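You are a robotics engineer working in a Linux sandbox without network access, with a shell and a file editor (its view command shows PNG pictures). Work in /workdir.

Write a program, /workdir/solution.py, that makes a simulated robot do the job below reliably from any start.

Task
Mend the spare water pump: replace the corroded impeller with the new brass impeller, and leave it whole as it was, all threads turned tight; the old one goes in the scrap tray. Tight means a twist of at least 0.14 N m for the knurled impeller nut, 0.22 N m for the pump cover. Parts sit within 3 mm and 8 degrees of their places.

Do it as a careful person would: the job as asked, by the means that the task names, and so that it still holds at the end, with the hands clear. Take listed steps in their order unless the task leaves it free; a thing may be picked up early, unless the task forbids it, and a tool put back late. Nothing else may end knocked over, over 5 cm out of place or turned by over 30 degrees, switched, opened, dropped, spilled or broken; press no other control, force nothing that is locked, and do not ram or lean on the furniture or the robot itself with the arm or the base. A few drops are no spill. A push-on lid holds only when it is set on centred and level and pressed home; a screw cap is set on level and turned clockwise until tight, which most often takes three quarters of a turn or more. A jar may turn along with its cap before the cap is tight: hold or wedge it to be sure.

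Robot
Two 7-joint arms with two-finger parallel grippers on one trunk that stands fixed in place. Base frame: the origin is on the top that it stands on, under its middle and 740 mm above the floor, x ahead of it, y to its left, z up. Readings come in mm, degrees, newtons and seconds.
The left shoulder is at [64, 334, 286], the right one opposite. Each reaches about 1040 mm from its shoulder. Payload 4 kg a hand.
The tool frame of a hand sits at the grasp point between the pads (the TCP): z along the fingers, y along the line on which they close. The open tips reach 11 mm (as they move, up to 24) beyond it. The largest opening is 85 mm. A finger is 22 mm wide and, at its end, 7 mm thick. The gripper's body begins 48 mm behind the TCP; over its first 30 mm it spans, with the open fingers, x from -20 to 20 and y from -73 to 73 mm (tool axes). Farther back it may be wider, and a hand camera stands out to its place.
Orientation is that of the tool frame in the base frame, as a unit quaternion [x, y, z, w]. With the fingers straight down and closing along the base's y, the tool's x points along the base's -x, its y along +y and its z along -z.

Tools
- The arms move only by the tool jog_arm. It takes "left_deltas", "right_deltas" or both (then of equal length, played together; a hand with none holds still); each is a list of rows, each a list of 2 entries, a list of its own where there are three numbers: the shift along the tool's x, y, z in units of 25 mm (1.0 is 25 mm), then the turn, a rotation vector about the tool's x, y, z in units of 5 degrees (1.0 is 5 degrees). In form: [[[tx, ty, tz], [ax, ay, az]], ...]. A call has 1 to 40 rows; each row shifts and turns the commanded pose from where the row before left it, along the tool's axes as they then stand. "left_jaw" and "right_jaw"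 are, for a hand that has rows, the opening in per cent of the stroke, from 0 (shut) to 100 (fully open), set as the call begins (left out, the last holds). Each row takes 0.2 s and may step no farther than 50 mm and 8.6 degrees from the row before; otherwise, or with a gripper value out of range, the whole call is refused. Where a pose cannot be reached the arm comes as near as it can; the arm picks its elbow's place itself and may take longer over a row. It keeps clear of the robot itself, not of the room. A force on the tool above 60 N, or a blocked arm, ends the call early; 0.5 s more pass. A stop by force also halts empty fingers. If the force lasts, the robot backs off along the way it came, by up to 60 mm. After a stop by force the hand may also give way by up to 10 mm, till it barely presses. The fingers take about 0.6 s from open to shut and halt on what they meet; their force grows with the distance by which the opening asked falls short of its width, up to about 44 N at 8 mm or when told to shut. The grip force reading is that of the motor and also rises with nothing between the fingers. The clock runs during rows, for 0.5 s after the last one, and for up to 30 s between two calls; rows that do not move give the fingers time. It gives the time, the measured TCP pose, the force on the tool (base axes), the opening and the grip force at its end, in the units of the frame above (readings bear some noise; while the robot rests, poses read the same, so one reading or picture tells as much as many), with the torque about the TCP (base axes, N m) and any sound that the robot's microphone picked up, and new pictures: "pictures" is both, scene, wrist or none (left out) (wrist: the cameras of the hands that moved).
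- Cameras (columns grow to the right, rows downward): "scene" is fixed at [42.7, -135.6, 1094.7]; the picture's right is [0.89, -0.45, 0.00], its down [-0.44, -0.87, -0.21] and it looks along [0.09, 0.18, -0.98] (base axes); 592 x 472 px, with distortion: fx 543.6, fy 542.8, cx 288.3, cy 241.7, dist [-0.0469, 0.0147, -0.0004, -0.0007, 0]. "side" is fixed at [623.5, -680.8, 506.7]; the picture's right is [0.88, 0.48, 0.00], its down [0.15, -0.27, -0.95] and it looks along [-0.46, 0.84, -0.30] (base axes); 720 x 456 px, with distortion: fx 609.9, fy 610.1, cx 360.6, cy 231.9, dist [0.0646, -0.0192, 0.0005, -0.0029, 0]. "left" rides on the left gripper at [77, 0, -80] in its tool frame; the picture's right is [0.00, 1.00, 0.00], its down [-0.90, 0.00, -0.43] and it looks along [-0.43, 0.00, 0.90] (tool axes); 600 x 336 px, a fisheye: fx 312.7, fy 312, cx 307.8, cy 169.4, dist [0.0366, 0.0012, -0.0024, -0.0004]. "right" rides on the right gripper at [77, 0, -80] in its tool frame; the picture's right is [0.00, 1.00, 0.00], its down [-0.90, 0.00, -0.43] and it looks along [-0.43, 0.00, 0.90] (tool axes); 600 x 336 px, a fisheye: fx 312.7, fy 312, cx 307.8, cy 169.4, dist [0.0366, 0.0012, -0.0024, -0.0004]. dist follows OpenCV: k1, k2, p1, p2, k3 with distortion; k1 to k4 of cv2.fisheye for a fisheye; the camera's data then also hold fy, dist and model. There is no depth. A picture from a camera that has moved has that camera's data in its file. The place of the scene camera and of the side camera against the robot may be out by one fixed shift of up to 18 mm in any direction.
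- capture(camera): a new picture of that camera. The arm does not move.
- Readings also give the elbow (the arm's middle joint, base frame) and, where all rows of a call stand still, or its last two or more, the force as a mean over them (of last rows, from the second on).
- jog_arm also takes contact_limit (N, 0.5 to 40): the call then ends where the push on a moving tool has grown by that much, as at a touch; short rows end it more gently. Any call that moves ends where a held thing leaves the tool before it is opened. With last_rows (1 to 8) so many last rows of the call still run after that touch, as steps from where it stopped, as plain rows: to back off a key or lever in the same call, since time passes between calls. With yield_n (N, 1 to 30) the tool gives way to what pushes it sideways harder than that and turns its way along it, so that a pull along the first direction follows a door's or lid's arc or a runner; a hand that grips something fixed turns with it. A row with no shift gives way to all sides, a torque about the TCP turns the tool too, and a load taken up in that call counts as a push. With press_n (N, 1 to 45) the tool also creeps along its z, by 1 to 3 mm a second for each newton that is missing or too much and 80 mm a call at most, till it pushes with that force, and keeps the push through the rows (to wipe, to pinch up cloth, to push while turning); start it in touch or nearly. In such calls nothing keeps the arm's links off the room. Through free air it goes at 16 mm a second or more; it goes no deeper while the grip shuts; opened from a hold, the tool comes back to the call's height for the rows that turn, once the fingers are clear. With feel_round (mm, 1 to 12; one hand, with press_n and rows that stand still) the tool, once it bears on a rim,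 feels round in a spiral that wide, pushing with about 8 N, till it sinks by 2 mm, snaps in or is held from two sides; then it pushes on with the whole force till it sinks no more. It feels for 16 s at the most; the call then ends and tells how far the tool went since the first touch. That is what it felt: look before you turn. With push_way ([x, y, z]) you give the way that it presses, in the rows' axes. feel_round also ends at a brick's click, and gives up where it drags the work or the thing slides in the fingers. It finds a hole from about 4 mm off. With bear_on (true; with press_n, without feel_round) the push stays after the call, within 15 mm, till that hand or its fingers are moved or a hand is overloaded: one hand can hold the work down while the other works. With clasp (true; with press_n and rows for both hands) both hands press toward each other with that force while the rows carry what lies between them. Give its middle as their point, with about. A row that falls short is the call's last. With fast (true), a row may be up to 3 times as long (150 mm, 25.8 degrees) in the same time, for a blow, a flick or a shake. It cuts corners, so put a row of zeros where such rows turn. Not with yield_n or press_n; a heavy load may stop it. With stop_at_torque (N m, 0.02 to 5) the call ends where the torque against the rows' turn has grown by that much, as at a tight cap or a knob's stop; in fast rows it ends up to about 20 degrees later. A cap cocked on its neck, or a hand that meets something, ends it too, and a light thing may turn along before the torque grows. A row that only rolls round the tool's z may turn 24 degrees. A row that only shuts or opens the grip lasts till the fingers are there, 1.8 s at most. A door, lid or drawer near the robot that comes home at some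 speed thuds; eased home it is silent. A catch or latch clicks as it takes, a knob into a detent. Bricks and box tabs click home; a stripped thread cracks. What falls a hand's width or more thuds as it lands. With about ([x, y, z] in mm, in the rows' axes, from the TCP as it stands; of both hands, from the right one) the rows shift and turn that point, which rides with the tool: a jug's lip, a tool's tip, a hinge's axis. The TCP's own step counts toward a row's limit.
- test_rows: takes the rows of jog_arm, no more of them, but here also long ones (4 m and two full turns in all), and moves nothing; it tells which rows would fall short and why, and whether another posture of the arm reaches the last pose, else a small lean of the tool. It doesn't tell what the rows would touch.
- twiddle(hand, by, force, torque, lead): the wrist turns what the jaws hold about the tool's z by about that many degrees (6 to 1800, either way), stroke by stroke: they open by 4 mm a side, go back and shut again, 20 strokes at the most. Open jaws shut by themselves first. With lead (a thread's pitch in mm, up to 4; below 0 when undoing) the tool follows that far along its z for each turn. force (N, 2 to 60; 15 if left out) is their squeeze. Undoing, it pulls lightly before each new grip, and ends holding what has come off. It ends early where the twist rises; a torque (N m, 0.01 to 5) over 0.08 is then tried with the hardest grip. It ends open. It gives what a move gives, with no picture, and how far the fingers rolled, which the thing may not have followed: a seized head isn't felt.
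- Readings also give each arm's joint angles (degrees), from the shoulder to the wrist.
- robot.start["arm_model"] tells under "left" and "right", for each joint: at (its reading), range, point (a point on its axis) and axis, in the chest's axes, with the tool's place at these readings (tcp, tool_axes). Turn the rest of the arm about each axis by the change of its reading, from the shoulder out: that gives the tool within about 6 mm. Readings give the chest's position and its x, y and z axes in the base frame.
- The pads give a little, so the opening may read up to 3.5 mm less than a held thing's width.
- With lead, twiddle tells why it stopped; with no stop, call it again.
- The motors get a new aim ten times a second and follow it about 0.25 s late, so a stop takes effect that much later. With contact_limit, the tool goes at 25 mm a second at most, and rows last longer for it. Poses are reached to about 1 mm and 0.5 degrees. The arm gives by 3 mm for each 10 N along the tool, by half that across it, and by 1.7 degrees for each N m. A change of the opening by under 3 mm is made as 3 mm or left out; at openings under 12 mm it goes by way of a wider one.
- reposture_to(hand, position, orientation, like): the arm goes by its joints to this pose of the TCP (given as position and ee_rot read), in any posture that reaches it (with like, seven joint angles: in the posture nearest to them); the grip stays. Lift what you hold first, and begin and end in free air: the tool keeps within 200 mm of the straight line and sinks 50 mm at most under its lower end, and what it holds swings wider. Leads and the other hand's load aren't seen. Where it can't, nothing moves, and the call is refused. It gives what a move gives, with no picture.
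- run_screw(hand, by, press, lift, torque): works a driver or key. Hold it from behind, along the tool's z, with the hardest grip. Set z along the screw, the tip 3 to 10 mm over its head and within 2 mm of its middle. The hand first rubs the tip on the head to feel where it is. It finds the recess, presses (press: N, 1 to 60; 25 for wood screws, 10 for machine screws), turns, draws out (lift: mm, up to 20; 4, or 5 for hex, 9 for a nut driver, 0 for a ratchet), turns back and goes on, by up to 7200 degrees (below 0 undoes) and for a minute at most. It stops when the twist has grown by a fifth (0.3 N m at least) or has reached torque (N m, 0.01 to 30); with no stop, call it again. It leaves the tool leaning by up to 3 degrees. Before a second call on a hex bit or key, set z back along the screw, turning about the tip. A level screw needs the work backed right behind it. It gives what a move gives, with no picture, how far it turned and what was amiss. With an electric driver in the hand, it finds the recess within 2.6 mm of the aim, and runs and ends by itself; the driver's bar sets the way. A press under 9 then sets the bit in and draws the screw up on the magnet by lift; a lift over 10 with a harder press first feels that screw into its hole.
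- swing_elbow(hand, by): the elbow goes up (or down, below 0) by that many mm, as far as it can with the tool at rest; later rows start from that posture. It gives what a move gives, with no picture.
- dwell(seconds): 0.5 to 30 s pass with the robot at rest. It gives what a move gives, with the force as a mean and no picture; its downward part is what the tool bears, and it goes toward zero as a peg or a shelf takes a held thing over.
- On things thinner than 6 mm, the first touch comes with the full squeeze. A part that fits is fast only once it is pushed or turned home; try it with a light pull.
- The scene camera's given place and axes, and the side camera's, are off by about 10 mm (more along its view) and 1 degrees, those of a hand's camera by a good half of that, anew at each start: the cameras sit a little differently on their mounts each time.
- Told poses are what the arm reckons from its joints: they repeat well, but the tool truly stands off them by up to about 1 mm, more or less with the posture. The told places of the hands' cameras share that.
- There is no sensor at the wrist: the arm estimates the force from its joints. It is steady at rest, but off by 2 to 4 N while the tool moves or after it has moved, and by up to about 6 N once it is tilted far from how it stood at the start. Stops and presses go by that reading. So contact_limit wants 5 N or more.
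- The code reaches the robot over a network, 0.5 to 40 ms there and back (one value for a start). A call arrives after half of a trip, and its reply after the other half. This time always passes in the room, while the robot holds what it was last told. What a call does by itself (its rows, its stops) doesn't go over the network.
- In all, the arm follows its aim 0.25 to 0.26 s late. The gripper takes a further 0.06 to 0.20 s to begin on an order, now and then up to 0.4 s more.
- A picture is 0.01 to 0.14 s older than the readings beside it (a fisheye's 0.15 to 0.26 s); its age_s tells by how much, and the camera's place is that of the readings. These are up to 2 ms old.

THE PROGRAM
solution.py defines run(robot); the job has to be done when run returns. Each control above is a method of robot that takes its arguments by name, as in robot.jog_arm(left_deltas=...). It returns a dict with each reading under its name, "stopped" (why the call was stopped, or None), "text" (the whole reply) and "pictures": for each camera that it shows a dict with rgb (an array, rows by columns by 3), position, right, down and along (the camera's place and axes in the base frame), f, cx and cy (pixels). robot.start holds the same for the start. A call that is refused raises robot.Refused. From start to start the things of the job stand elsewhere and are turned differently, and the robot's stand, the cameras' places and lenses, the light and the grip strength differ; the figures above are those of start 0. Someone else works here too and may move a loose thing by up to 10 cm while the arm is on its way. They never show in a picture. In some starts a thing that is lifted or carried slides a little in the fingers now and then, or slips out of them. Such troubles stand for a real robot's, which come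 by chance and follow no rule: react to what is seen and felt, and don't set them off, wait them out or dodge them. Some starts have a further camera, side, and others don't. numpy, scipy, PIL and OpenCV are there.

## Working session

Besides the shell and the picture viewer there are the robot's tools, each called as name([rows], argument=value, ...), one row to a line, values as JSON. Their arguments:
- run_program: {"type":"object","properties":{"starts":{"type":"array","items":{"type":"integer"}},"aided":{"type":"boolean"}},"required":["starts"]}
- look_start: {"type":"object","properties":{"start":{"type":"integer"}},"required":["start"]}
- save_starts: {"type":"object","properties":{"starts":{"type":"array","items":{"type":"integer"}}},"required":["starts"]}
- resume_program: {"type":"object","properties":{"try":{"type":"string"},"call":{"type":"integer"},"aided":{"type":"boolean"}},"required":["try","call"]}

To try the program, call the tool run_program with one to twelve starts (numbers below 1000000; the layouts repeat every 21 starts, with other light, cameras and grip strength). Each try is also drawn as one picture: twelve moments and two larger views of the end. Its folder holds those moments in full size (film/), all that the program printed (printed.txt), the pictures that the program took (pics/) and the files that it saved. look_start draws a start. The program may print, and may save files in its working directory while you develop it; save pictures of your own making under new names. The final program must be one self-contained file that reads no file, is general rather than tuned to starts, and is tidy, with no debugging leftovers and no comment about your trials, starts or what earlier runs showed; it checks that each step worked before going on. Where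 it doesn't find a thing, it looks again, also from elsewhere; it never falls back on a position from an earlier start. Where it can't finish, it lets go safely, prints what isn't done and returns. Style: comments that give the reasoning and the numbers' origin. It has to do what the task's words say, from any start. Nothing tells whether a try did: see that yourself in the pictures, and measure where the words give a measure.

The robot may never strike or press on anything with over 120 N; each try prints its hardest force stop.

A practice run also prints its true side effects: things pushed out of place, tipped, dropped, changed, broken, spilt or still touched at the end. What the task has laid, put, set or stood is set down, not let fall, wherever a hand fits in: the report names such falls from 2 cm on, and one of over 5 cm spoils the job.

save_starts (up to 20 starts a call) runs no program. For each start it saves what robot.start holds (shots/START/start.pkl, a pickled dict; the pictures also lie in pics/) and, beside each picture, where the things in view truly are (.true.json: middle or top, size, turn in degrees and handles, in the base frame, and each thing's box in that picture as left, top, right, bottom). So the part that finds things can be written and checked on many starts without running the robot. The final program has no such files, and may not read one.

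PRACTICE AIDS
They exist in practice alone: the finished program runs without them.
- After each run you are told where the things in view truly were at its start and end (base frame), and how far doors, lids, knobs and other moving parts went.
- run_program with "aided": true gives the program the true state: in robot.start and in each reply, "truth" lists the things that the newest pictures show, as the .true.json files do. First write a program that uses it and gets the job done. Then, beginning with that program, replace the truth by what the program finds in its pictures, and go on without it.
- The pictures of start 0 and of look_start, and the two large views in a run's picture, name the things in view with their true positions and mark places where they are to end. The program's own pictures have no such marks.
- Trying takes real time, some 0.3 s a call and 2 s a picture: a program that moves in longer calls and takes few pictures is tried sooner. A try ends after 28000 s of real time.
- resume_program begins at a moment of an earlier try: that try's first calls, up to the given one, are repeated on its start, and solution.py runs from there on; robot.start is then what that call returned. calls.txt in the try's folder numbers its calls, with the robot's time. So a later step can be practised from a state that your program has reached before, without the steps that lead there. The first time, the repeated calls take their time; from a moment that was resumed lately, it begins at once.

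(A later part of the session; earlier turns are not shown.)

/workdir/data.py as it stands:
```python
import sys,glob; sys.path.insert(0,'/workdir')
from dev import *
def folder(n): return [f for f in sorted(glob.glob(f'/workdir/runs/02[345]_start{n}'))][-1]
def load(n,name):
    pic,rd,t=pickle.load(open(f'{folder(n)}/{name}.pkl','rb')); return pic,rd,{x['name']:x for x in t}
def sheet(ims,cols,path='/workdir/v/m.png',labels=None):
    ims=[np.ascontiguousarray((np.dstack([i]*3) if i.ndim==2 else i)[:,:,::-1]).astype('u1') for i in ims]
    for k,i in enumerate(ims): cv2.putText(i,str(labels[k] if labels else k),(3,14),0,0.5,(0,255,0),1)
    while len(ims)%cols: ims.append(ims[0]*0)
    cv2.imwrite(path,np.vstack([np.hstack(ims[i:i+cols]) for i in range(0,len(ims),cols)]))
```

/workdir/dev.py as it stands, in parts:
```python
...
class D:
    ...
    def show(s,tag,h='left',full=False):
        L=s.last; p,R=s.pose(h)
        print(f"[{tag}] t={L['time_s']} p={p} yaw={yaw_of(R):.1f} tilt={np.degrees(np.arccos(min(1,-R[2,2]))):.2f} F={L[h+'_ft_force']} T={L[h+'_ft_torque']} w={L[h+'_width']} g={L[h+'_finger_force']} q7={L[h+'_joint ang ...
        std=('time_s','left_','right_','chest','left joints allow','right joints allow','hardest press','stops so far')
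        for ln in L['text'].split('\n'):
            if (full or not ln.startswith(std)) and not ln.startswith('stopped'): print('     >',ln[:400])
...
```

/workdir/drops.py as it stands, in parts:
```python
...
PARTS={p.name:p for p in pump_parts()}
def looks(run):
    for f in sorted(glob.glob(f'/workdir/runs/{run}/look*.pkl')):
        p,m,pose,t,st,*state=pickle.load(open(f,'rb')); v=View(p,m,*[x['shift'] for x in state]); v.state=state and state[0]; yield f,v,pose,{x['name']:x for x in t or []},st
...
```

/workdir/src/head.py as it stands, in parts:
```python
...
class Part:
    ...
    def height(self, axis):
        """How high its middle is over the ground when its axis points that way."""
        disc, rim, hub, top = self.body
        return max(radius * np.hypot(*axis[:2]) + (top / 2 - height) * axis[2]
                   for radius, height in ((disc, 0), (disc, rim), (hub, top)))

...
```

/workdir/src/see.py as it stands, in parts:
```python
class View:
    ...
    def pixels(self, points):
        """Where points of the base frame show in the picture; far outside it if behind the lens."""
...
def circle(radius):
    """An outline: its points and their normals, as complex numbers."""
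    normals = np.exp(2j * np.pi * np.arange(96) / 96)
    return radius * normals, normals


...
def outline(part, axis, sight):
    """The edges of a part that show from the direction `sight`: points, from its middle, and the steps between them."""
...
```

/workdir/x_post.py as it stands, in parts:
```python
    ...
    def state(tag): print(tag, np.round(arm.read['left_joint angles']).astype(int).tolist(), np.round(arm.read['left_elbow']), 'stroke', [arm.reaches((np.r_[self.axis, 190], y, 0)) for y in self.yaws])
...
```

run_program(starts=[200,201,202,203,204,205,206,207,208,209,210,211], aided=true)

```text
start 200: the program ran to its end; ended at 684 s after 504 calls; force stops 0; side effects: none; picture: runs/038_start200/film.png
truly, at the start (base frame, mm): new brass impeller middle [224.0, 84.0, 12.0], turned 94.0 degrees; pump cover middle [150.0, -130.0, 169.0], turned 90.0 degrees; scrap tray top [130.0, 60.0, 4.0], turned 0.0 degrees
truly, at the end (base frame, mm): new brass impeller middle [150.0, -130.0, 140.0], turned -179.0 degrees; pump cover middle [150.0, -130.0, 169.0], turned -178.0 degrees; corroded impeller middle [132.0, 61.0, 16.0], turned 45.0 degrees; scrap tray top [130.0, 60.0, 4.0], turned 0.0 degrees; scrap tray middle [130.0, 60.0, 11.0], turned 90.0 degrees; leaflet middle [-188.0, -20.0, 133.0], turned 91.0 degrees
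The impeller nut is tight: 0.54 N m.
The pump cover is tight: 0.87 N m.
The pump is mended.
t=684 | {'reach': 91, 'look': 33}

start 201: the program ran to its end; ended at 923 s after 684 calls; force stops 0; side effects: none; picture: runs/038_start201/film.png
truly, at the start (base frame, mm): new brass impeller middle [266.0, -10.0, 12.0], turned 86.0 degrees; pump cover middle [150.0, -130.0, 169.0], turned 90.0 degrees; scrap tray top [130.0, 60.0, 4.0], turned 0.0 degrees
truly, at the end (base frame, mm): new brass impeller middle [150.0, -130.0, 140.0], turned 1.0 degrees; pump cover middle [150.0, -130.0, 169.0], turned -106.0 degrees; corroded impeller middle [138.0, 57.0, 16.0], turned 136.0 degrees; scrap tray top [130.0, 60.0, 4.0], turned 0.0 degrees; scrap tray middle [130.0, 60.0, 11.0], turned 90.0 degrees; leaflet middle [-201.0, 12.0, 133.0], turned 88.0 degrees
the pump cover slipped from the fingers: looking for it
The impeller nut is tight: 0.34 N m.
the pump cover slipped from the fingers: looking for it
The pump cover is tight: 1.12 N m.
The pump is mended.
t=923 | {'reach': 148, 'look': 51} | t=172 thud | t=430 feel brass im z=169.6 | t=434 rock brass im z=169.2 | t=772 FALSE spot:pump cover

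start 202: the program ran to its end; ended at 739 s after 533 calls; force stops 0; side effects: none; picture: runs/038_start202/film.png
truly, at the start (base frame, mm): new brass impeller middle [232.0, 53.0, 12.0], turned 76.0 degrees; pump cover middle [150.0, -130.0, 169.0], turned 90.0 degrees; scrap tray top [130.0, 60.0, 4.0], turned 0.0 degrees
truly, at the end (base frame, mm): new brass impeller middle [150.0, -130.0, 140.0], turned 177.0 degrees; pump cover middle [150.0, -130.0, 169.0], turned 87.0 degrees; corroded impeller middle [131.0, 59.0, 16.0], turned 45.0 degrees; scrap tray top [130.0, 60.0, 4.0], turned 0.0 degrees; scrap tray middle [130.0, 60.0, 11.0], turned 90.0 degrees
The impeller nut is tight: 0.38 N m.
The pump cover is tight: 0.66 N m.
The pump is mended.
t=739 | {'reach': 93, 'look': 35} | t=404 feel brass im z=165.7 | t=408 rock brass im z=165.3 | t=589 feel diffuser z=180.7

start 203: the program ran to its end; ended at 670 s after 504 calls; force stops 0; side effects: none; picture: runs/038_start203/film.png
truly, at the start (base frame, mm): new brass impeller middle [255.0, -9.0, 12.0], turned 95.0 degrees; pump cover middle [150.0, -130.0, 169.0], turned 90.0 degrees; scrap tray top [130.0, 60.0, 4.0], turned 0.0 degrees
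truly, at the end (base frame, mm): new brass impeller middle [150.0, -130.0, 140.0], turned -1.0 degrees; pump cover middle [150.0, -130.0, 169.0], turned -90.0 degrees; corroded impeller middle [140.0, 56.0, 16.0], turned 135.0 degrees; scrap tray top [130.0, 60.0, 4.0], turned 0.0 degrees; scrap tray middle [130.0, 60.0, 11.0], turned 90.0 degrees
The impeller nut is tight: 0.35 N m.
The pump cover is tight: 1.23 N m.
The pump is mended.
t=670 | {'reach': 91, 'look': 33} | t=410 feel impeller z=184.8

start 204: the program ran to its end; ended at 708 s after 516 calls; force stops 0; side effects: none; picture: runs/038_start204/film.png
truly, at the start (base frame, mm): new brass impeller middle [249.0, -19.0, 12.0], turned 101.0 degrees; pump cover middle [150.0, -130.0, 169.0], turned 90.0 degrees; scrap tray top [130.0, 60.0, 4.0], turned 0.0 degrees
truly, at the end (base frame, mm): new brass impeller middle [150.0, -130.0, 140.0], turned 1.0 degrees; pump cover middle [150.0, -130.0, 169.0], turned 177.0 degrees; corroded impeller middle [139.0, 54.0, 16.0], turned 135.0 degrees; scrap tray top [130.0, 60.0, 4.0], turned 0.0 degrees; scrap tray middle [130.0, 60.0, 11.0], turned 90.0 degrees
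The impeller nut is tight: 0.40 N m.
The pump cover is tight: 0.62 N m.
The pump is mended.
t=708 | {'reach': 94, 'look': 36} | t=401 FALSE spot:impeller nu

start 205: the program ran to its end; ended at 838 s after 781 calls; force stops 0; side effects: none; picture: runs/038_start205/film.png
truly, at the start (base frame, mm): new brass impeller middle [174.0, -321.0, 12.0], turned -37.0 degrees; pump cover middle [20.0, -200.0, 169.0], turned 0.0 degrees; scrap tray top [210.0, -180.0, 4.0], turned -90.0 degrees; leaflet middle [309.0, 13.0, 133.0], turned -7.0 degrees; feed auger middle [465.0, -324.0, 24.0], turned 0.0 degrees
truly, at the end (base frame, mm): new brass impeller middle [20.0, -200.0, 140.0], turned 1.0 degrees; pump cover middle [20.0, -200.0, 169.0], turned 44.0 degrees; corroded impeller middle [210.0, -179.0, 16.0], turned 0.0 degrees; scrap tray top [210.0, -180.0, 4.0], turned -90.0 degrees; scrap tray middle [210.0, -180.0, 11.0], turned 0.0 degrees; leaflet middle [309.0, 13.0, 133.0], turned -7.0 degrees
the arm did not get where it was sent (out of reach): trying another way
the arm did not get where it was sent (out of reach): trying another way
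The impeller nut is tight: 0.60 N m.
The pump cover is tight: 0.95 N m.
The pump is mended.
t=838 | {'reach': 136, 'look': 33}

start 206: the program ran to its end; ended at 665 s after 504 calls; force stops 0; side effects: none; picture: runs/038_start206/film.png
truly, at the start (base frame, mm): new brass impeller middle [288.0, -93.0, 12.0], turned 112.0 degrees; pump cover middle [150.0, -130.0, 169.0], turned 90.0 degrees; scrap tray top [130.0, 60.0, 4.0], turned 0.0 degrees
truly, at the end (base frame, mm): new brass impeller middle [150.0, -130.0, 140.0], turned 1.0 degrees; pump cover middle [150.0, -130.0, 169.0], turned 179.0 degrees; corroded impeller middle [140.0, 54.0, 16.0], turned 135.0 degrees; scrap tray top [130.0, 60.0, 4.0], turned 0.0 degrees; scrap tray middle [130.0, 60.0, 11.0], turned 90.0 degrees
The impeller nut is tight: 0.39 N m.
The pump cover is tight: 0.73 N m.
The pump is mended.
t=665 | {'reach': 91, 'look': 33}

start 207: the program ran to its end; ended at 865 s after 882 calls; force stops 0; side effects: none; picture: runs/038_start207/film.png
truly, at the start (base frame, mm): new brass impeller middle [157.0, -326.0, 12.0], turned -17.0 degrees; pump cover middle [20.0, -200.0, 169.0], turned 0.0 degrees; scrap tray top [210.0, -180.0, 4.0], turned -90.0 degrees; leaflet middle [332.0, 48.0, 133.0], turned -16.0 degrees; yoke middle [386.0, -195.0, 19.0], turned 0.0 degrees; small enamel cup middle [490.0, -230.0, 17.0], turned 0.0 degrees
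truly, at the end (base frame, mm): new brass impeller middle [20.0, -200.0, 140.0], turned 90.0 degrees; pump cover middle [20.0, -200.0, 169.0], turned -135.0 degrees; corroded impeller middle [208.0, -177.0, 16.0], turned 0.0 degrees; scrap tray top [210.0, -180.0, 4.0], turned -90.0 degrees; scrap tray middle [210.0, -180.0, 11.0], turned 0.0 degrees
The impeller nut is tight: 0.54 N m.
The pump cover is tight: 0.81 N m.
The pump is mended.
t=865 | {'reach': 216, 'look': 34}

start 208: the program ran to its end; ended at 700 s after 506 calls; force stops 0; side effects: none; picture: runs/038_start208/film.png
truly, at the start (base frame, mm): new brass impeller middle [279.0, 12.0, 12.0], turned 82.0 degrees; pump cover middle [150.0, -130.0, 169.0], turned 90.0 degrees; scrap tray top [130.0, 60.0, 4.0], turned 0.0 degrees
truly, at the end (base frame, mm): new brass impeller middle [150.0, -130.0, 140.0], turned -2.0 degrees; pump cover middle [150.0, -130.0, 169.0], turned 179.0 degrees; corroded impeller middle [138.0, 58.0, 16.0], turned 135.0 degrees; scrap tray top [130.0, 60.0, 4.0], turned 0.0 degrees; scrap tray middle [130.0, 60.0, 11.0], turned 90.0 degrees
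The impeller nut is tight: 0.51 N m.
The pump cover is tight: 0.80 N m.
The pump is mended.
t=700 | {'reach': 91, 'look': 33}

start 209: the program ran to its end; ended at 854 s after 789 calls; force stops 0; side effects: none; picture: runs/038_start209/film.png
truly, at the start (base frame, mm): new brass impeller middle [209.0, -305.0, 12.0], turned 0.0 degrees; pump cover middle [20.0, -200.0, 169.0], turned 0.0 degrees; scrap tray top [210.0, -180.0, 4.0], turned -90.0 degrees; leaflet middle [364.0, 90.0, 133.0], turned 16.0 degrees
truly, at the end (base frame, mm): new brass impeller middle [20.0, -200.0, 140.0], turned 1.0 degrees; pump cover middle [20.0, -200.0, 169.0], turned 61.0 degrees; corroded impeller middle [209.0, -178.0, 16.0], turned 1.0 degrees; scrap tray top [210.0, -180.0, 4.0], turned -90.0 degrees; scrap tray middle [210.0, -180.0, 11.0], turned 0.0 degrees
the arm did not get where it was sent (out of reach): trying another way
The impeller nut is tight: 0.69 N m.
the pump cover slipped from the fingers: looking for it
The pump cover is tight: 1.14 N m.
The pump is mended.
t=854 | {'reach': 128, 'look': 35}

start 210: the program ran to its end; ended at 696 s after 543 calls; force stops 0; side effects: none; picture: runs/038_start210/film.png
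truly, at the start (base frame, mm): new brass impeller middle [262.0, -32.0, 12.0], turned 66.0 degrees; pump cover middle [150.0, -130.0, 169.0], turned 90.0 degrees; scrap tray top [130.0, 60.0, 4.0], turned 0.0 degrees
truly, at the end (base frame, mm): new brass impeller middle [150.0, -130.0, 140.0], turned -2.0 degrees; pump cover middle [150.0, -130.0, 169.0], turned 177.0 degrees; corroded impeller middle [138.0, 59.0, 16.0], turned 135.0 degrees; scrap tray top [130.0, 60.0, 4.0], turned 0.0 degrees; scrap tray middle [130.0, 60.0, 11.0], turned 90.0 degrees
The impeller nut is tight: 0.29 N m.
The pump cover is tight: 0.76 N m.
The pump is mended.
t=696 | {'reach': 91, 'look': 33}

start 211: the program ran to its end; ended at 695 s after 508 calls; force stops 0; side effects: none; picture: runs/038_start211/film.png
truly, at the start (base frame, mm): new brass impeller middle [254.0, -56.0, 12.0], turned 65.0 degrees; pump cover middle [150.0, -130.0, 169.0], turned 90.0 degrees; scrap tray top [130.0, 60.0, 4.0], turned 0.0 degrees
truly, at the end (base frame, mm): new brass impeller middle [150.0, -130.0, 140.0], turned -5.0 degrees; pump cover middle [150.0, -130.0, 169.0], turned -180.0 degrees; corroded impeller middle [133.0, 59.0, 16.0], turned 40.0 degrees; scrap tray top [130.0, 60.0, 4.0], turned 0.0 degrees; scrap tray middle [130.0, 60.0, 11.0], turned 90.0 degrees; leaflet middle [-211.0, -18.0, 133.0], turned 75.0 degrees
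The impeller nut is tight: 0.37 N m.
The pump cover is tight: 0.88 N m.
The pump is mended.
t=695 | {'reach': 91, 'look': 33}
```

```bash
cd /workdir
cp -r src src_038; cat t13.out; cat lg.py; for s in 205 209; do grep -n "!!" runs/038_start$s/log.txt | head; done
```

```text
start100 014 impeller nut true [-70.0, -93.0, 7.0] t0 -> [-71. -93.] err 1 tilt 0 g0 views 2/2 cpu 39
start100 028 INPUMP? pump cov [] true r796 z-707.0
start100 057 INPUMP? pump cov [] true r785 z-707.0
start101 022 brass impell true [288.0, -93.0, 12.0] t0 -> [288. -93.] err 0 tilt 0 g0 views 2/2 cpu 41
start101 025 brass impell true [270.0, -90.0, 12.0] t0 -> [271. -90.] err 1 tilt 0 g0 views 2/2 cpu 41
start101 029 impeller nut true [280.0, -190.0, 7.0] t0 -> [ 280. -191.] err 1 tilt 0 g0 views 2/2 cpu 41
start101 034 pump cover true [-3.0, -143.0, 29.0] t0 -> [  -3. -144.] err 1 tilt 0 g0 views 2/2 cpu 28
start108 012 pump cover true [-139.0, -124.0, 29.0] t180 -> [-139. -123.] err 1 tilt 180 g0 views 2/2 cpu 30
start108 014 INPUMP? diffuser [0.8, 0.61, 0.5] true r0 z155.0
start108 024 brass impell true [170.0, -279.0, 12.0] t0 -> [ 169. -279.] err 1 tilt 0 g0 views 2/2 cpu 41
start108 027 brass impell true [172.0, -159.0, 26.0] t27 -> [ 165. -158.] err 7 tilt 0 g4 views 6.5/6 cpu 119
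start108 043 brass impell true [172.0, -153.0, 25.0] t24 -> [ 164. -153.] err 8 tilt 0 g4 views 7.5/7 cpu 144
start109 014 impeller nut true [-195.0, 9.0, 7.0] t180 -> [-192.    7.] err 4 tilt 0 g0 views 3.5/3 cpu 64
start109 037 impeller nut true [-19.0, -289.0, 7.0] t180 -> [ -20. -290.] err 1 tilt 180 g0 views 2/2 cpu 41
start110 013 diffuser rin true [149.0, -131.0, 155.0] t0 -> [  84. -101.] err 71 tilt 120 g7 views 7.5/7 cpu 162
start110 023 INPUMP? diffuser [0.75, 0.64] true r1 z155.0
start110 035 INPUMP? diffuser [0.51, 0.48] true r112 z15.0
start110 036 INPUMP? diffuser [0.51, 0.45] true r112 z15.0
start110 037 diffuser rin true [146.0, -242.0, 15.0] t0 -> [ 147. -243.] err 1 tilt 0 g0 views 4/4 cpu 69
start111 013 diffuser rin true [-15.0, -100.0, 25.0] t121 -> [ -14. -100.] err 1 tilt 120 g0 views 6.5/6 cpu 113
start111 022 INPUMP? diffuser [] true r106 z25.0
start111 048 corroded imp true [37.0, -195.0, 162.0] t57 -> [ -90. -176.] err 128 tilt 128 g0 views 7.5/7 cpu 71
start111 064 brass impell true [-120.0, -271.0, 12.0] t0 -> [-120. -271.] err 0 tilt 0 g0 views 2/2 cpu 15
start111 068 INPUMP? impeller [] true r142 z10.0
start111 069 impeller nut true [91.0, -77.0, 10.0] t90 -> [ -13. -142.] err 122 tilt 90 g7 views 2.5/2 cpu 20
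import sys,re
# lg.py RUNDIR t0 t1 [nomoves]  -> compact log excerpt
d,t0,t1=sys.argv[1],float(sys.argv[2]),float(sys.argv[3]); t=0
for l in open(f'/workdir/runs/{d}/log.txt'):
    m=re.search(r't=([0-9.]+)',l)
    if m: t=float(m.group(1))
    if t0<=t<=t1 and not (len(sys.argv)>4 and l.startswith('    t=')):
        l=re.sub(r'np\.(float|int)\d+|array','',l); l=re.sub(r'(\d\.\d\d)\d+',r'\1',l); l=re.sub(r' +',' ',l)
        l=l.replace("stopped in row","STOP").replace("(left hand): the force on the tool changed by as much as was asked; the commanded pose now lies on the row's line, as far along as t","contact").replace("'contact_limit'","cl").replace("'left_jaw'","jaw").replace(' lean=0','').replace(' {}','')
        print(l.rstrip()[:230])
402:    !! seat Blocked('the arm did not get where it was sent (out of reach)')
403:    !! refit Blocked('the arm did not get where it was sent (out of reach)')
409:    !! seat Blocked('the arm did not get where it was sent (out of reach)')
410:    !! refit Blocked('the arm did not get where it was sent (out of reach)')
311:    !! lay_aside Blocked('the arm did not get where it was sent (out of reach)')
312:    !! put_aside Blocked('the arm did not get where it was sent (out of reach)')
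636:    !! seat Slip('the pump cover slipped from the fingers')
637:    !! refit Slip('the pump cover slipped from the fingers')
```

```bash
cd /workdir; sed -n 385,425p runs/038_start205/log.txt | cut -c1-260; echo; sed -n 298,325p runs/038_start209/log.txt | cut -c1-260
```

```text
    ROUTE [ 250.7 -282.2] slant 0 (0, 20.5, 4, (array([ 250.7, -282.2,   62.5]), np.float64(-150.0), 0)) tests {'arm': 6, 'ok': 1}
    t=453.3 n=1 {'left_jaw': 40.588235294117645} p=[  20.  -200.   240.2] d=[0.1 0.1 0.2] yaw=68 lean=0 F=[-0.3, 3.1, 0.1] Tz=0.12 w=33.6 g=0.0  
    t=459.5 n=26 {} p=[ 249.9 -282.9   62.3] d=[-0.8 -0.7 -0.2] yaw=-150 lean=0 F=[0.0, 2.3, 1.7] Tz=0.19 w=33.6 g=0.1 J=[60, 63, -34, 56, 32, 69, 61] E=483.0 
>>> spot:impeller nut t=460
    t=460.2 n=1 {} p=[ 249.9 -282.6   62.5] d=[-0.8 -0.4  0. ] yaw=-150 lean=0 F=[0.1, 2.2, 1.6] Tz=0.17 w=33.6 g=0.0  
    LOOK 27
    FIT 0.87 (array([ 250.7, -282.2]), array([0., 0., 1.]), 0)
    PART True [ 250.7 -282.2] g0 tilt 0 yaw -240 False true (array([ 251., -282.,    7.]), -127.0, 0)  cpu 0.7
    t=461.6 n=1 {} p=[ 251.  -282.8   62.5] d=[ 0.3 -0.6  0. ] yaw=-150 lean=0 F=[-0.5, 1.8, 1.1] Tz=0.13 w=33.6 g=0.0  
    t=463.9 n=9 {'contact_limit': 7} p=[ 251.  -282.5   26.6] d=[ 0.3 -0.3  0.1] yaw=-150 lean=0 F=[1.7, 2.0, 2.3] Tz=0.1 w=33.6 g=0.0 J=[59, 66, -34, 58, 34, 66, 59] E=462.8 
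    t=465.1 n=1 {'left_jaw': 0} p=[ 251.  -282.6   26.7] d=[ 0.3 -0.4  0.2] yaw=-150 lean=0 F=[1.7, 1.7, 2.5] Tz=0.09 w=20.3 g=32.7  
>> seat:impeller nut t=465
    t=470.8 n=26 {} p=[  20.5 -199.6  212.7] d=[0.6 0.5 0.2] yaw=-15 lean=0 F=[1.8, 2.1, -0.4] Tz=0.15 w=20.3 g=32.6 J=[89, 35, -10, 76, 6, 70, -83] E=632.1 
    t=471.5 n=1 {} p=[  20.7 -199.6  212.8] d=[0.8 0.5 0.3] yaw=-15 lean=0 F=[1.7, 1.9, -0.5] Tz=0.14 w=20.3 g=32.3  
    t=472.2 n=1 {} p=[  20.7 -199.7  202.2] d=[ 0.8  0.4 -0.3] yaw=-15 lean=0 F=[0.1, 1.8, 2.4] Tz=0.05 w=20.3 g=32.5  
    t=474.1 n=7 {'contact_limit': 10} p=[  20.7 -200.4  184.6] d=[ 0.8 -0.3  6.6] yaw=-15 lean=0 F=[-1.2, 2.3, 11.1] Tz=0.03 w=20.3 g=33.3 J=[89, 36, -10, 79, 6, 65, -84] E=624.8 
    t=475.6 n=5 {} p=[  20.7 -200.4  184.6] d=[ 0.8 -0.3  6.6] yaw=-15 lean=0 F=[-1.2, 2.4, 11.2] Tz=0.03 w=20.3 g=32.8  
    !! seat Blocked('the arm did not get where it was sent (out of reach)')
    !! refit Blocked('the arm did not get where it was sent (out of reach)')
> refit:impeller nut t=476
>> seat:impeller nut t=476
    t=476.3 n=1 {} p=[  20.7 -200.4  184.6] d=[0. 0. 0.] yaw=-15 lean=0 F=[-1.2, 2.4, 11.1] Tz=0.03 w=20.3 g=32.9  
    t=477.0 n=1 {} p=[  19.6 -199.8  195.7] d=[-0.3  0.3 -6.8] yaw=-15 lean=0 F=[1.2, 1.2, 0.0] Tz=0.17 w=20.3 g=32.5  
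    t=478.5 n=5 {} p=[  19.8 -199.5  196.2] d=[-0.1  0.6 -6.3] yaw=-15 lean=0 F=[1.3, 2.4, -0.3] Tz=0.2 w=20.3 g=32.7  
    !! seat Blocked('the arm did not get where it was sent (out of reach)')
    !! refit Blocked('the arm did not get where it was sent (out of reach)')
> refit:impeller nut t=478
>> seat:impeller nut t=478
    t=479.2 n=1 {} p=[  19.8 -199.5  196.1] d=[ 0.   0.  -0.1] yaw=-15 lean=0 F=[1.2, 2.5, -0.4] Tz=0.2 w=20.3 g=32.8  
    t=479.9 n=1 {} p=[  19.5 -200.5  202.4] d=[-0.4 -0.4 -0.1] yaw=-15 lean=0 F=[1.3, 2.6, -1.8] Tz=0.17 w=20.3 g=32.6  
    t=482.0 n=7 {'contact_limit': 10} p=[  20.3 -200.2  184.8] d=[ 0.4 -0.1  6.8] yaw=-15 lean=0 F=[0.8, 1.4, 2.5] Tz=0.15 w=20.3 g=32.2 J=[89, 36, -10, 79, 6, 65, -84] E=625.1 stopped in row 7 (left hand): the force on the tool changed by as much as was asked
    t=483.2 n=2 {'contact_limit': 10} p=[  20.2 -200.2  184.8] d=[ 0.3 -0.1  6.8] yaw=-15 lean=0 F=[0.7, 1.6, 2.5] Tz=0.15 w=20.3 g=33.2  stopped in row 2 (left hand): the force on the tool changed by as much as was asked; the commanded pose now lies on the ro
    t=484.1 n=1 {'left_jaw': 40.588235294117645} p=[  20.2 -200.1  184.7] d=[ 0.3 -0.  -0.1] yaw=-15 lean=0 F=[0.6, 1.9, 1.9] Tz=0.14 w=34.3 g=0.1  
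    = seat True
>> screw_on:impeller nut t=484
    t=484.9 n=1 {'left_jaw': 40.588235294117645} p=[  19.5 -200.1  184.4] d=[-0.4 -0.  -0.4] yaw=-15 lean=0 F=[0.7, 2.2, 1.1] Tz=0.1 w=34.3 g=0.1  
    t=485.6 n=1 {} p=[  19.2 -200.   184.5] d=[-0.7  0.1 -0.3] yaw=-15 lean=0 F=[0.8, 2.5, 0.7] Tz=0.11 w=34.3 g=0.1  
    t=486.4 n=1 {} p=[  19.2 -200.   184.4] d=[-0.7  0.1 -0.6] yaw=-15 lean=0 F=[0.7, 2.5, 0.7] Tz=0.1 w=34.3 g=0.0  
    t=487.5 n=1 {'left_jaw': 0} p=[  19.6 -200.   184.3] d=[-0.3  0.1 -0.7] yaw=-15 lean=0 F=[1.1, 2.0, 1.0] Tz=0.02 w=20.3 g=33.1  
    t=488.2 n=1 {} p=[  19.6 -200.   184.3] d=[-0.3  0.1 -0.2] yaw=-15 lean=0 F=[1.0, 2.0, 1.1] Tz=0.0 w=20.3 g=32.9  
    t=488.9 n=1 {} p=[  19.5 -200.   184.3] d=[-0.4  0.1 -0.2] yaw=-15 lean=0 F=[1.1, 1.4, 1.5] Tz=0.02 w=20.3 g=32.6  

    t=355.4 n=5 {'contact_limit': 7} p=[ 282.  -280.7   43. ] d=[-0.6 -0.1 -1.5] yaw=30 lean=0 F=[1.4, 0.2, 1.1] Tz=0.15 w=20.4 g=41.5  
    t=357.5 n=10 {'contact_limit': 7} p=[ 282.2 -281.2   25. ] d=[-0.4 -0.6 18.5] yaw=30 lean=0 F=[1.2, -0.2, 0.6] Tz=0.18 w=20.4 g=41.9 J=[69, 62, -2, 56, 2, 62, -101] E=481.0 stopped in row 8 (left hand): the force on the tool changed by as much as was asked
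    t=358.6 n=5 {'contact_limit': 7} p=[ 282.4 -281.6   24.9] d=[-0.2 -1.  18.4] yaw=30 lean=0 F=[1.5, -0.2, 0.6] Tz=0.15 w=20.4 g=42.0  stopped in row 3 (left hand): the force on the tool changed by as much as was asked; the commanded pose now lies on the row
    t=359.7 n=1 {'left_jaw': 40.588235294117645} p=[ 282.4 -281.6   24.9] d=[-0.2 -1.   0. ] yaw=30 lean=0 F=[1.6, -0.2, 0.0] Tz=0.16 w=34.5 g=0.0  
    t=360.6 n=1 {} p=[ 282.8 -281.5   63.3] d=[ 0.2 -0.9  0.8] yaw=30 lean=0 F=[1.0, -0.5, 0.5] Tz=0.21 w=34.5 g=0.2  
>>> spot:impeller nut t=361
    t=361.3 n=1 {} p=[ 282.6 -281.4   62.7] d=[-0.  -0.8  0.2] yaw=30 lean=0 F=[1.0, -0.3, 0.0] Tz=0.2 w=34.5 g=0.0  
    LOOK 19
    FIT 0.94 (array([ 282.9, -280.6]), array([0., 0., 1.]), 0)
    PART True [ 282.9 -281. ] g0 tilt 0 yaw -60 False true (array([ 281., -282.,    7.]), 53.0, 0)  cpu 0.8
    t=364.7 n=10 {} p=[  78.2 -217.8  212.6] d=[ 57.3 -17.5   0.1] yaw=30 lean=0 F=[0.8, -0.4, 0.5] Tz=0.29 w=34.5 g=0.1 J=[87, 36, -2, 72, 1, 71, -119] E=624.0 
    REACH left hand out of reach, approached as far as the arm can: row 9 (row 9: the arm would meet the other arm; short by 14.0 mm and 0.0 degrees)
    t=366.2 n=5 {} p=[  78.4 -217.8  212.5] d=[ 57.5 -17.5   0. ] yaw=30 lean=0 F=[0.7, -0.4, 0.5] Tz=0.3 w=34.5 g=0.0  
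    !! lay_aside Blocked('the arm did not get where it was sent (out of reach)')
    !! put_aside Blocked('the arm did not get where it was sent (out of reach)')
    t=366.9 n=2 {} p=[  78.3 -217.9  212.5] d=[ 57.4 -17.6   0. ] yaw=30 lean=0 F=[0.9, -0.4, 0.4] Tz=0.31 w=34.5 g=0.0  
    REACH left hand out of reach, approached as far as the arm can: row 1 (row 1: the arm would meet the other arm; short by 30.0 mm and 0.0 degrees)
    t=368.4 n=5 {} p=[  78.3 -217.9  212.5] d=[ 57.4 -17.6   0. ] yaw=30 lean=0 F=[0.7, -0.4, 0.6] Tz=0.29 w=34.5 g=0.0  
    t=371.5 n=7 {} p=[  20.2 -199.8  211.8] d=[-0.7  0.5 -0.7] yaw=30 lean=0 F=[1.8, -0.4, 0.9] Tz=0.13 w=34.5 g=0.0 J=[109, 35, 25, 77, -15, 70, -112] E=627.0 
> put_aside:impeller nut t=372
    = put_aside True
> find_shaft t=372
    t=372.9 n=2 {} p=[ -31.7 -229.9  204.2] d=[-0.6  0.4 -0.8] yaw=30 lean=0 F=[0.5, -0.5, -0.2] Tz=0.18 w=34.5 g=0.1  
    t=373.6 n=1 {} p=[ -31.6 -229.7  204.5] d=[-0.5  0.6 -0.5] yaw=30 lean=0 F=[0.4, -0.6, -0.1] Tz=0.17 w=34.5 g=0.1  
    LOOK 20
    t=374.6 n=2 {} p=[  20.6 -199.8  212.3] d=[-0.3  0.5 -0.2] yaw=30 lean=0 F=[0.7, -0.8, 1.5] Tz=0.2 w=34.5 g=0.1  
    t=375.9 n=4 {} p=[ -39.5 -200.1  204.5] d=[-0.4  0.2 -0.5] yaw=0 lean=0 F=[2.0, 0.9, 0.8] Tz=0.14 w=34.5 g=0.1  
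    t=376.6 n=1 {} p=[ -39.1 -200.2  204.3] d=[-0.   0.1 -0.7] yaw=0 lean=0 F=[2.0, 1.0, 1.0] Tz=0.15 w=34.5 g=0.1  
```

```bash
cd /workdir; cat slips.py; python3 slips.py '038_*'; python3 slips.py '03[02]_*'
```

```text
import sys,re,glob
for d in sorted(glob.glob('/workdir/runs/'+sys.argv[1])):
    try: L=open(d+'/log.txt').read().split('\n')
    except Exception: continue
    for i,l in enumerate(L):
        if 'slipped' in l and 'slipped' not in L[i-1]:
            print('==',d.split('/')[-1],l.strip()[:90])
            j=max(k for k in range(i) if "'left_jaw': 0}" in L[k])
            mv=[x for x in L[j:i] if x.startswith('    t=')]
            for x in ([mv[0]]+mv[1:][-3:]): print('  ',re.sub(r' +',' ',re.sub(r"d=\[.*?\]|F=\[.*?\]|Tz=\S+|lean=0|\(left hand\).*measured one",'',x))[:150])
            for x in L[i:i+40]:
                if 'SEE' in x: print('   TRUE',x[x.index(' true'):][:120]); break
== 038_start201 !! lay_aside Slip('the pump cover slipped from the fingers')
    t=162.7 n=1 {'left_jaw': 0} p=[ 149.3 -130.2 193.4] yaw=-188 w=55.5 g=43.2 
    t=167.5 n=4 {'contact_limit': 7} p=[ 148.4 -130.4 200.5] yaw=38 w=55.5 g=43.3 
    t=169.0 n=5 {'contact_limit': 7} p=[ 148.9 -130.6 223.5] yaw=38 w=55.5 g=42.9 
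    t=172.0 n=19 {} p=[ 217.6 -208.5 235.5] yaw=-52 w=0.0 g=34.9 J=[74, 37, 1, 67, -1, 76, -20] E=620.1 stopped in row 10 heard: thud
== 038_start201 !! fish Slip('the pump cover slipped from the fingers')
    t=718.5 n=1 {'left_jaw': 0} p=[265.2 14.7 51.6] yaw=-83 w=23.6 g=43.9 
    t=720.1 n=5 {'contact_limit': 7} p=[263. 15.5 63.8] yaw=-83 w=22.8 g=0.1 
== 038_start209 !! seat Slip('the pump cover slipped from the fingers')
    t=700.5 n=1 {'left_jaw': 0} p=[-136.7 -150.7 49.1] yaw=30 w=55.5 g=41.5 
    t=702.3 n=16 {} p=[-138.1 -150. 178.5] yaw=30 w=0.0 g=33.0 J=[96, 38, -30, 82, 20, 66, -158] E=618.0 stopped in row 7 
== 030_start0 !! pick Slip('the brass impeller slipped from the fingers')
    t=368.3 n=1 {'left_jaw': 0} p=[261.6 -32.1 35.5] yaw=42 w=22.4 g=43.4 
    t=369.4 n=3 {} p=[262.4 -32. 65.6] yaw=42 w=22.4 g=44.0 
    t=370.1 n=1 {} p=[260.8 -31.6 74.2] yaw=46 w=22.4 g=43.8 
    t=371.2 n=5 {} p=[260.4 -31.5 182.8] yaw=46 w=0.0 g=31.5 stopped in row 4 
   TRUE  true (array([264., -38.,  12.]), 70.0, 0, [0.0, 24.0])
== 030_start0 !! pick Slip('the pump cover slipped from the fingers')
    t=602.0 n=1 {'left_jaw': 0} p=[ -10.2 -179.1 48.3] yaw=-98 w=55.0 g=43.5 
    t=603.2 n=3 {} p=[ -9.6 -178.8 78.5] yaw=-98 w=55.0 g=43.6 
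    t=603.9 n=1 {} p=[ -9.2 -177.7 107.9] yaw=-98 w=55.0 g=43.9 
    t=605.5 n=4 {} p=[ -9.8 -178.5 239.6] yaw=-98 w=29.4 g=3.2 stopped in row 4 heard: thud
   TRUE  true (array([  20., -183.,   32.]), -147.0, 126, [-23.0, 88.0])
== 030_start15 !! pick Slip('the impeller nut slipped from the fingers')
    t=394.8 n=1 {'left_jaw': 0} p=[ 271. -200.6 27.1] yaw=-52 w=20.4 g=32.3 
    t=395.9 n=3 {} p=[ 271.4 -199.9 57. ] yaw=-52 w=20.4 g=31.6 
    t=396.6 n=1 {} p=[ 271.4 -197.8 63.4] yaw=-52 w=20.4 g=31.7 
    t=398.0 n=5 {} p=[ 271.7 -198.6 213.3] yaw=-52 w=0.0 g=25.6 stopped in row 5 heard: thud
   TRUE  true (array([ 274., -197.,    7.]), -120.0, 0, [0.0, 14.0])
== 030_start4 !! pick Slip('the impeller nut slipped from the fingers')
    t=561.4 n=1 {'left_jaw': 0} p=[-69. -90. 27.4] yaw=-105 w=20.3 g=42.1 
    t=563.2 n=1 {} p=[-69. -88.7 64.6] yaw=-105 w=20.3 g=42.4 
    t=564.7 n=5 {} p=[-68.6 -88.1 240.9] yaw=-105 w=20.3 g=42.9 
    t=567.5 n=22 {} p=[ -20.3 -148.7 241. ] yaw=68 w=0.0 g=30.6 stopped in row 13 heard: thud
   TRUE  true (array([ -29., -142.,   21.]), 3.0, 0, [14.0, 28.0])
== 030_start6 !! pick Slip('the pump cover slipped from the fingers')
    t=772.5 n=1 {'left_jaw': 0} p=[-151.5 -232.3 48.9] yaw=-60 w=56.0 g=43.6 
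    t=774.4 n=1 {} p=[-152.2 -230.1 107. ] yaw=-60 w=56.0 g=43.4 
    t=775.7 n=4 {} p=[-152.9 -229.6 240.3] yaw=-60 w=56.0 g=44.1 
    t=777.6 n=14 {} p=[ -75.9 -216.9 240. ] yaw=45 w=0.0 g=34.7 stopped in row 7 heard: thud
   TRUE  true (array([-781., -835., -711.]), 180.0, 0, [-740.0, -682.0])
== 032_start12 !! pick Slip('the impeller nut slipped from the fingers')
    t=350.9 n=1 {'left_jaw': 0} p=[ 291. -129.5 26.5] yaw=-8 w=20.4 g=29.5 
    t=352.4 n=8 {} p=[ 290.9 -129.4 175.6] yaw=-8 w=0.0 g=24.6 stopped in row 5 
   TRUE  true (array([ 259., -166.,    7.]), 23.0, 180, [0.0, 14.0])
== 032_start15 !! lay Slip('the corroded impeller slipped from the fingers')
    t=286.9 n=1 {'left_jaw': 0} p=[ 150.3 -130. 163.5] yaw=-67 w=22.0 g=31.6 
    t=289.4 n=10 {'contact_limit': 7} p=[ 150.7 -129.6 209.3] yaw=-67 w=22.0 g=32.2 
    t=290.6 n=11 {} p=[ 149.9 -129.6 221.5] yaw=-22 w=0.0 g=26.0 stopped in row 3 
   TRUE  true (array([ 150., -130.,  140.]), 90.0, 0, [128.0, 152.0])
== 032_start15 !! lay Slip('the corroded impeller slipped from the fingers')
    t=307.9 n=1 {'left_jaw': 0} p=[ 150.5 -129.5 163.6] yaw=-67 w=22.4 g=32.0 
    t=310.4 n=10 {'contact_limit': 7} p=[ 150.9 -129.4 209.6] yaw=-67 w=22.4 g=32.0 
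    t=312.5 n=11 {} p=[132.9 57.6 211.9] yaw=-22 w=0.0 g=25.7 stopped in row 8 heard: thud
   TRUE  true (array([149., -27.,  12.]), -105.0, 180, [0.0, 24.0])
== 032_start17 !! lay Slip('the diffuser ring slipped from the fingers')
    t=124.4 n=1 {'left_jaw': 0} p=[ 149.6 -129.4 175.2] yaw=-90 w=40.0 g=30.1 
    t=126.3 n=7 {'contact_limit': 7} p=[ 149.4 -130.2 209.8] yaw=-90 w=40.0 g=30.2 
    t=131.3 n=18 {} p=[ 169.7 -289.5 93.6] yaw=45 w=0.0 g=18.4 stopped in row 18 
   TRUE  true (array([ 206., -284.,   15.]), -147.0, 0, [0.0, 30.0])
== 032_start17 !! pick Slip('the impeller nut slipped from the fingers')
    t=335.5 n=1 {'left_jaw': 0} p=[ 269.9 -210.4 26.3] yaw=-52 w=20.3 g=29.8 
    t=336.8 n=9 {} p=[ 269.4 -210.8 186.6] yaw=-52 w=0.0 g=24.3 stopped in row 5 
   TRUE  true (array([ 232., -193.,    7.]), 85.0, 180, [0.0, 14.0])
== 032_start4 !! pick Slip('the pump cover slipped from the fingers')
    t=695.9 n=1 {'left_jaw': 0} p=[-138.1 -148.8 48. ] yaw=30 w=55.8 g=42.9 
    t=697.6 n=9 {} p=[-109.4 -158.3 234.6] yaw=30 w=0.0 g=34.9 stopped in row 6 heard: thud
   TRUE  true (array([-132., -159.,   29.]), 46.0, 0, [0.0, 58.0])
== 032_start4 !! pick Slip('the pump cover slipped from the fingers')
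    t=715.1 n=1 {'left_jaw': 0} p=[-132.6 -159.4 48.4] yaw=30 w=55.8 g=42.6 
    t=716.5 n=9 {} p=[-131. -157.2 191.9] yaw=30 w=0.0 g=34.4 stopped in row 5 
   TRUE  true (array([-111., -186.,   29.]), 47.0, 0, [0.0, 58.0])
== 032_start6 !! lay Slip('the impeller nut slipped from the fingers')
    t=321.0 n=1 {'left_jaw': 0} p=[ 18.9 -200.6 183.3] yaw=-15 w=20.3 g=44.3 
    t=324.0 n=4 {'contact_limit': 7} p=[ 19.1 -200.5 191.2] yaw=75 w=20.3 g=44.2 
    t=324.9 n=2 {'contact_limit': 7} p=[ 19.1 -200.3 199.9] yaw=75 w=20.3 g=44.1 
    t=326.5 n=8 {} p=[ 70. -78.9 184.1] yaw=75 w=0.0 g=31.5 stopped in row 5 heard: thud
   TRUE  true (array([  84., -171.,   21.]), 89.0, 0, [14.0, 28.0])
```

```bash
cd /workdir; python3 lg.py 038_start201 170 215 x | head -40; echo ...; python3 lg.py 038_start201 660 800 x | head -70
```

```text
 !! lay_aside Slip('the pump cover slipped from the fingers')
 !! put_aside Slip('the pump cover slipped from the fingers')
> recover:pump cover t=174
>> find_part:pump cover t=176
 LOOK 20
 LOOK 21
 LOOK 22
 PART None [ 195. -321.4] g0 tilt 180 yaw -8 False true (([ 193., -321., 29.]), 152.0, 180) cpu 9.5
 PART None [ 195. -321.4] g0 tilt 180 yaw -8 False true (([ 193., -321., 29.]), 152.0, 180) cpu 9.5
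> put_aside:pump cover t=203
 = put_aside True
> put_aside:diffuser ring t=203
>> take_out:diffuser ring t=203
>> lay_aside:diffuser ring t=212
 ROUTE [ 280.7 -240.1] slant 0 (0, 41.9, 4, (([ 280.7, -240.1, 96. ]), (-90.0), 0)) tests {'ok': 1}
...
>>> spot:pump cover t=671
 LOOK 37
 FIT 0.69 (([262.3, 15.6]), ([ 0.3, 0.8, -0.6]), 0)
 PART True [262.3 15.6] g0 tilt 126 yaw 72 False true (([261., 18., 33.]), 171.0, 126) cpu 0.1
 = refit False
> refit:pump cover t=674
>> pick:pump cover t=674
 ROUTE [262.3 15.6] slant -88 (-88, 54.7, 4, (([281.3, 74.2, 94.7]), (-108.0), -38)) tests {'ok': 1}
>>> spot:pump cover t=679
 LOOK 38
 FIT 0.46 (([255.8, 17.7]), ([ 0. , 0.8, -0.6]), 0)
 PART True [255.8 17.7] g0 tilt 126 yaw 90 False true (([261., 18., 32.]), 171.0, 126) cpu 0.1
 ROUTE [255.8 17.7] slant -88 None tests {'joint': 16}
 ROUTE [255.8 17.7] slant -146 (-146, 4, 4, (([301.3, -33.1, 132. ]), (-90.0), 20)) tests {'ok': 1}
>>> spot:pump cover t=687
 LOOK 39
 FIT 0.73 (([262.3, 15.6]), ([ 0.3, 0.8, -0.6]), 0)
 PART True [262.3 15.6] g0 tilt 126 yaw 72 False true (([261., 18., 32.]), 171.0, 126) cpu 0.1
 ROUTE [262.3 15.6] slant -88 (-88, 54.7, 4, (([281.3, 74.2, 94.7]), (-108.0), -38)) tests {'ok': 1}
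>>> spot:pump cover t=696
 LOOK 40
 FIT 0.46 (([255.8, 17.7]), ([ 0. , 0.8, -0.6]), 0)
 PART True [255.8 17.7] g0 tilt 126 yaw 90 False true (([261., 18., 32.]), 171.0, 126) cpu 0.1
 ROUTE [255.8 17.7] slant -88 None tests {'joint': 16}
 ROUTE [255.8 17.7] slant -146 (-146, 4, 4, (([301.3, -33.1, 132. ]), (-90.0), 20)) tests {'ok': 1}
>>> spot:pump cover t=704
 LOOK 41
 FIT 0.72 (([262.3, 15.6]), ([ 0.3, 0.8, -0.6]), 0)
 PART True [262.3 15.6] g0 tilt 126 yaw 72 False true (([261., 18., 32.]), 171.0, 126) cpu 0.1
>>> fish:pump cover t=707
 ROUTE [262.3 15.6] slant 0 (0, 71, 4, (([262.3, 15.6, 115.1]), (-82.72), 0)) tests {'ok': 1}
 !! fish Slip('the pump cover slipped from the fingers')
 !! pick Slip('the pump cover slipped from the fingers')
 !! refit Slip('the pump cover slipped from the fingers')
> recover:pump cover t=724
>> find_part:pump cover t=727
 LOOK 42
 LOOK 43
 PART None [235. 48.3] g0 tilt 126 yaw 0 False true (([236., 50., 33.]), -137.0, 126) cpu 4.7
 PART None [235. 48.3] g0 tilt 126 yaw 0 False true (([236., 50., 33.]), -137.0, 126) cpu 4.7
> refit:pump cover t=740
>> pick:pump cover t=740
 ROUTE [235. 48.3] slant -88 (-88, 54.7, 4, (([296.6, 48.3, 94.7]), (-180.0), -38)) tests {'ok': 1}
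>>> spot:pump cover t=745
 LOOK 44
 FIT 0.55 (([235. , 48.3]), ([ 0.8, 0. , -0.6]), 0)
 PART True [235. 48.3] g0 tilt 126 yaw 0 False true (([236., 50., 33.]), -137.0, 126) cpu 0.1
>> lay_aside:pump cover t=753
 ROUTE [270.7 -0.1] slant -88 (-88, 54.7, 5, (([270.7, 44.7, 129.7]), (90.0), 38)) tests {'ok': 1, 'joint': 1}
>>> spot:pump cover t=771
 LOOK 45
 FIT 0.25 (([262.5, 34.5]), ([0., 0., 1.]), 0)
 PART False [271.1 -0.1] g0 tilt 0 yaw 270 False true (([264., 44., 29.]), -107.0, 0) cpu 0.1
>>> find_part:pump cover t=786
 LOOK 46
```

```bash
cd /workdir; cat > show.py <<'E'
# show.py RUN look look ... : pictures with the believed outline of the part in hand of that step
from drops import *
L={int(f[-7:-4]):(f,v,pose,t,st) for f,v,pose,t,st in looks(sys.argv[1])}
ims=[];lab=[]
for n in map(int,sys.argv[2:]):
    f,v,pose,t,st=L[n]; im=v.rgb.copy()
    name=st and st[-1].partition(':')[2]
    if name:
        p=PARTS[name]; vars(p).update(v.state['parts'][name])
        if p.place is not None:
            mid=np.r_[p.place,p.ground+p.height(p.axis)]; s=v.place-mid; s/=np.linalg.norm(s)
            for u in v.pixels(outline(p,p.axis,s)[0]+mid): cv2.circle(im,(int(u[0]),int(u[1])),1,(255,0,255),-1)
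    ims.append(im); lab.append(f"{n} {st[-1] if st else ''} lean{pose[2]}")
sheet(ims,2 if len(ims)<5 else 3,labels=lab)
E
python3 show.py 038_start201 37 38 39 44
```

```text
(no output)
```

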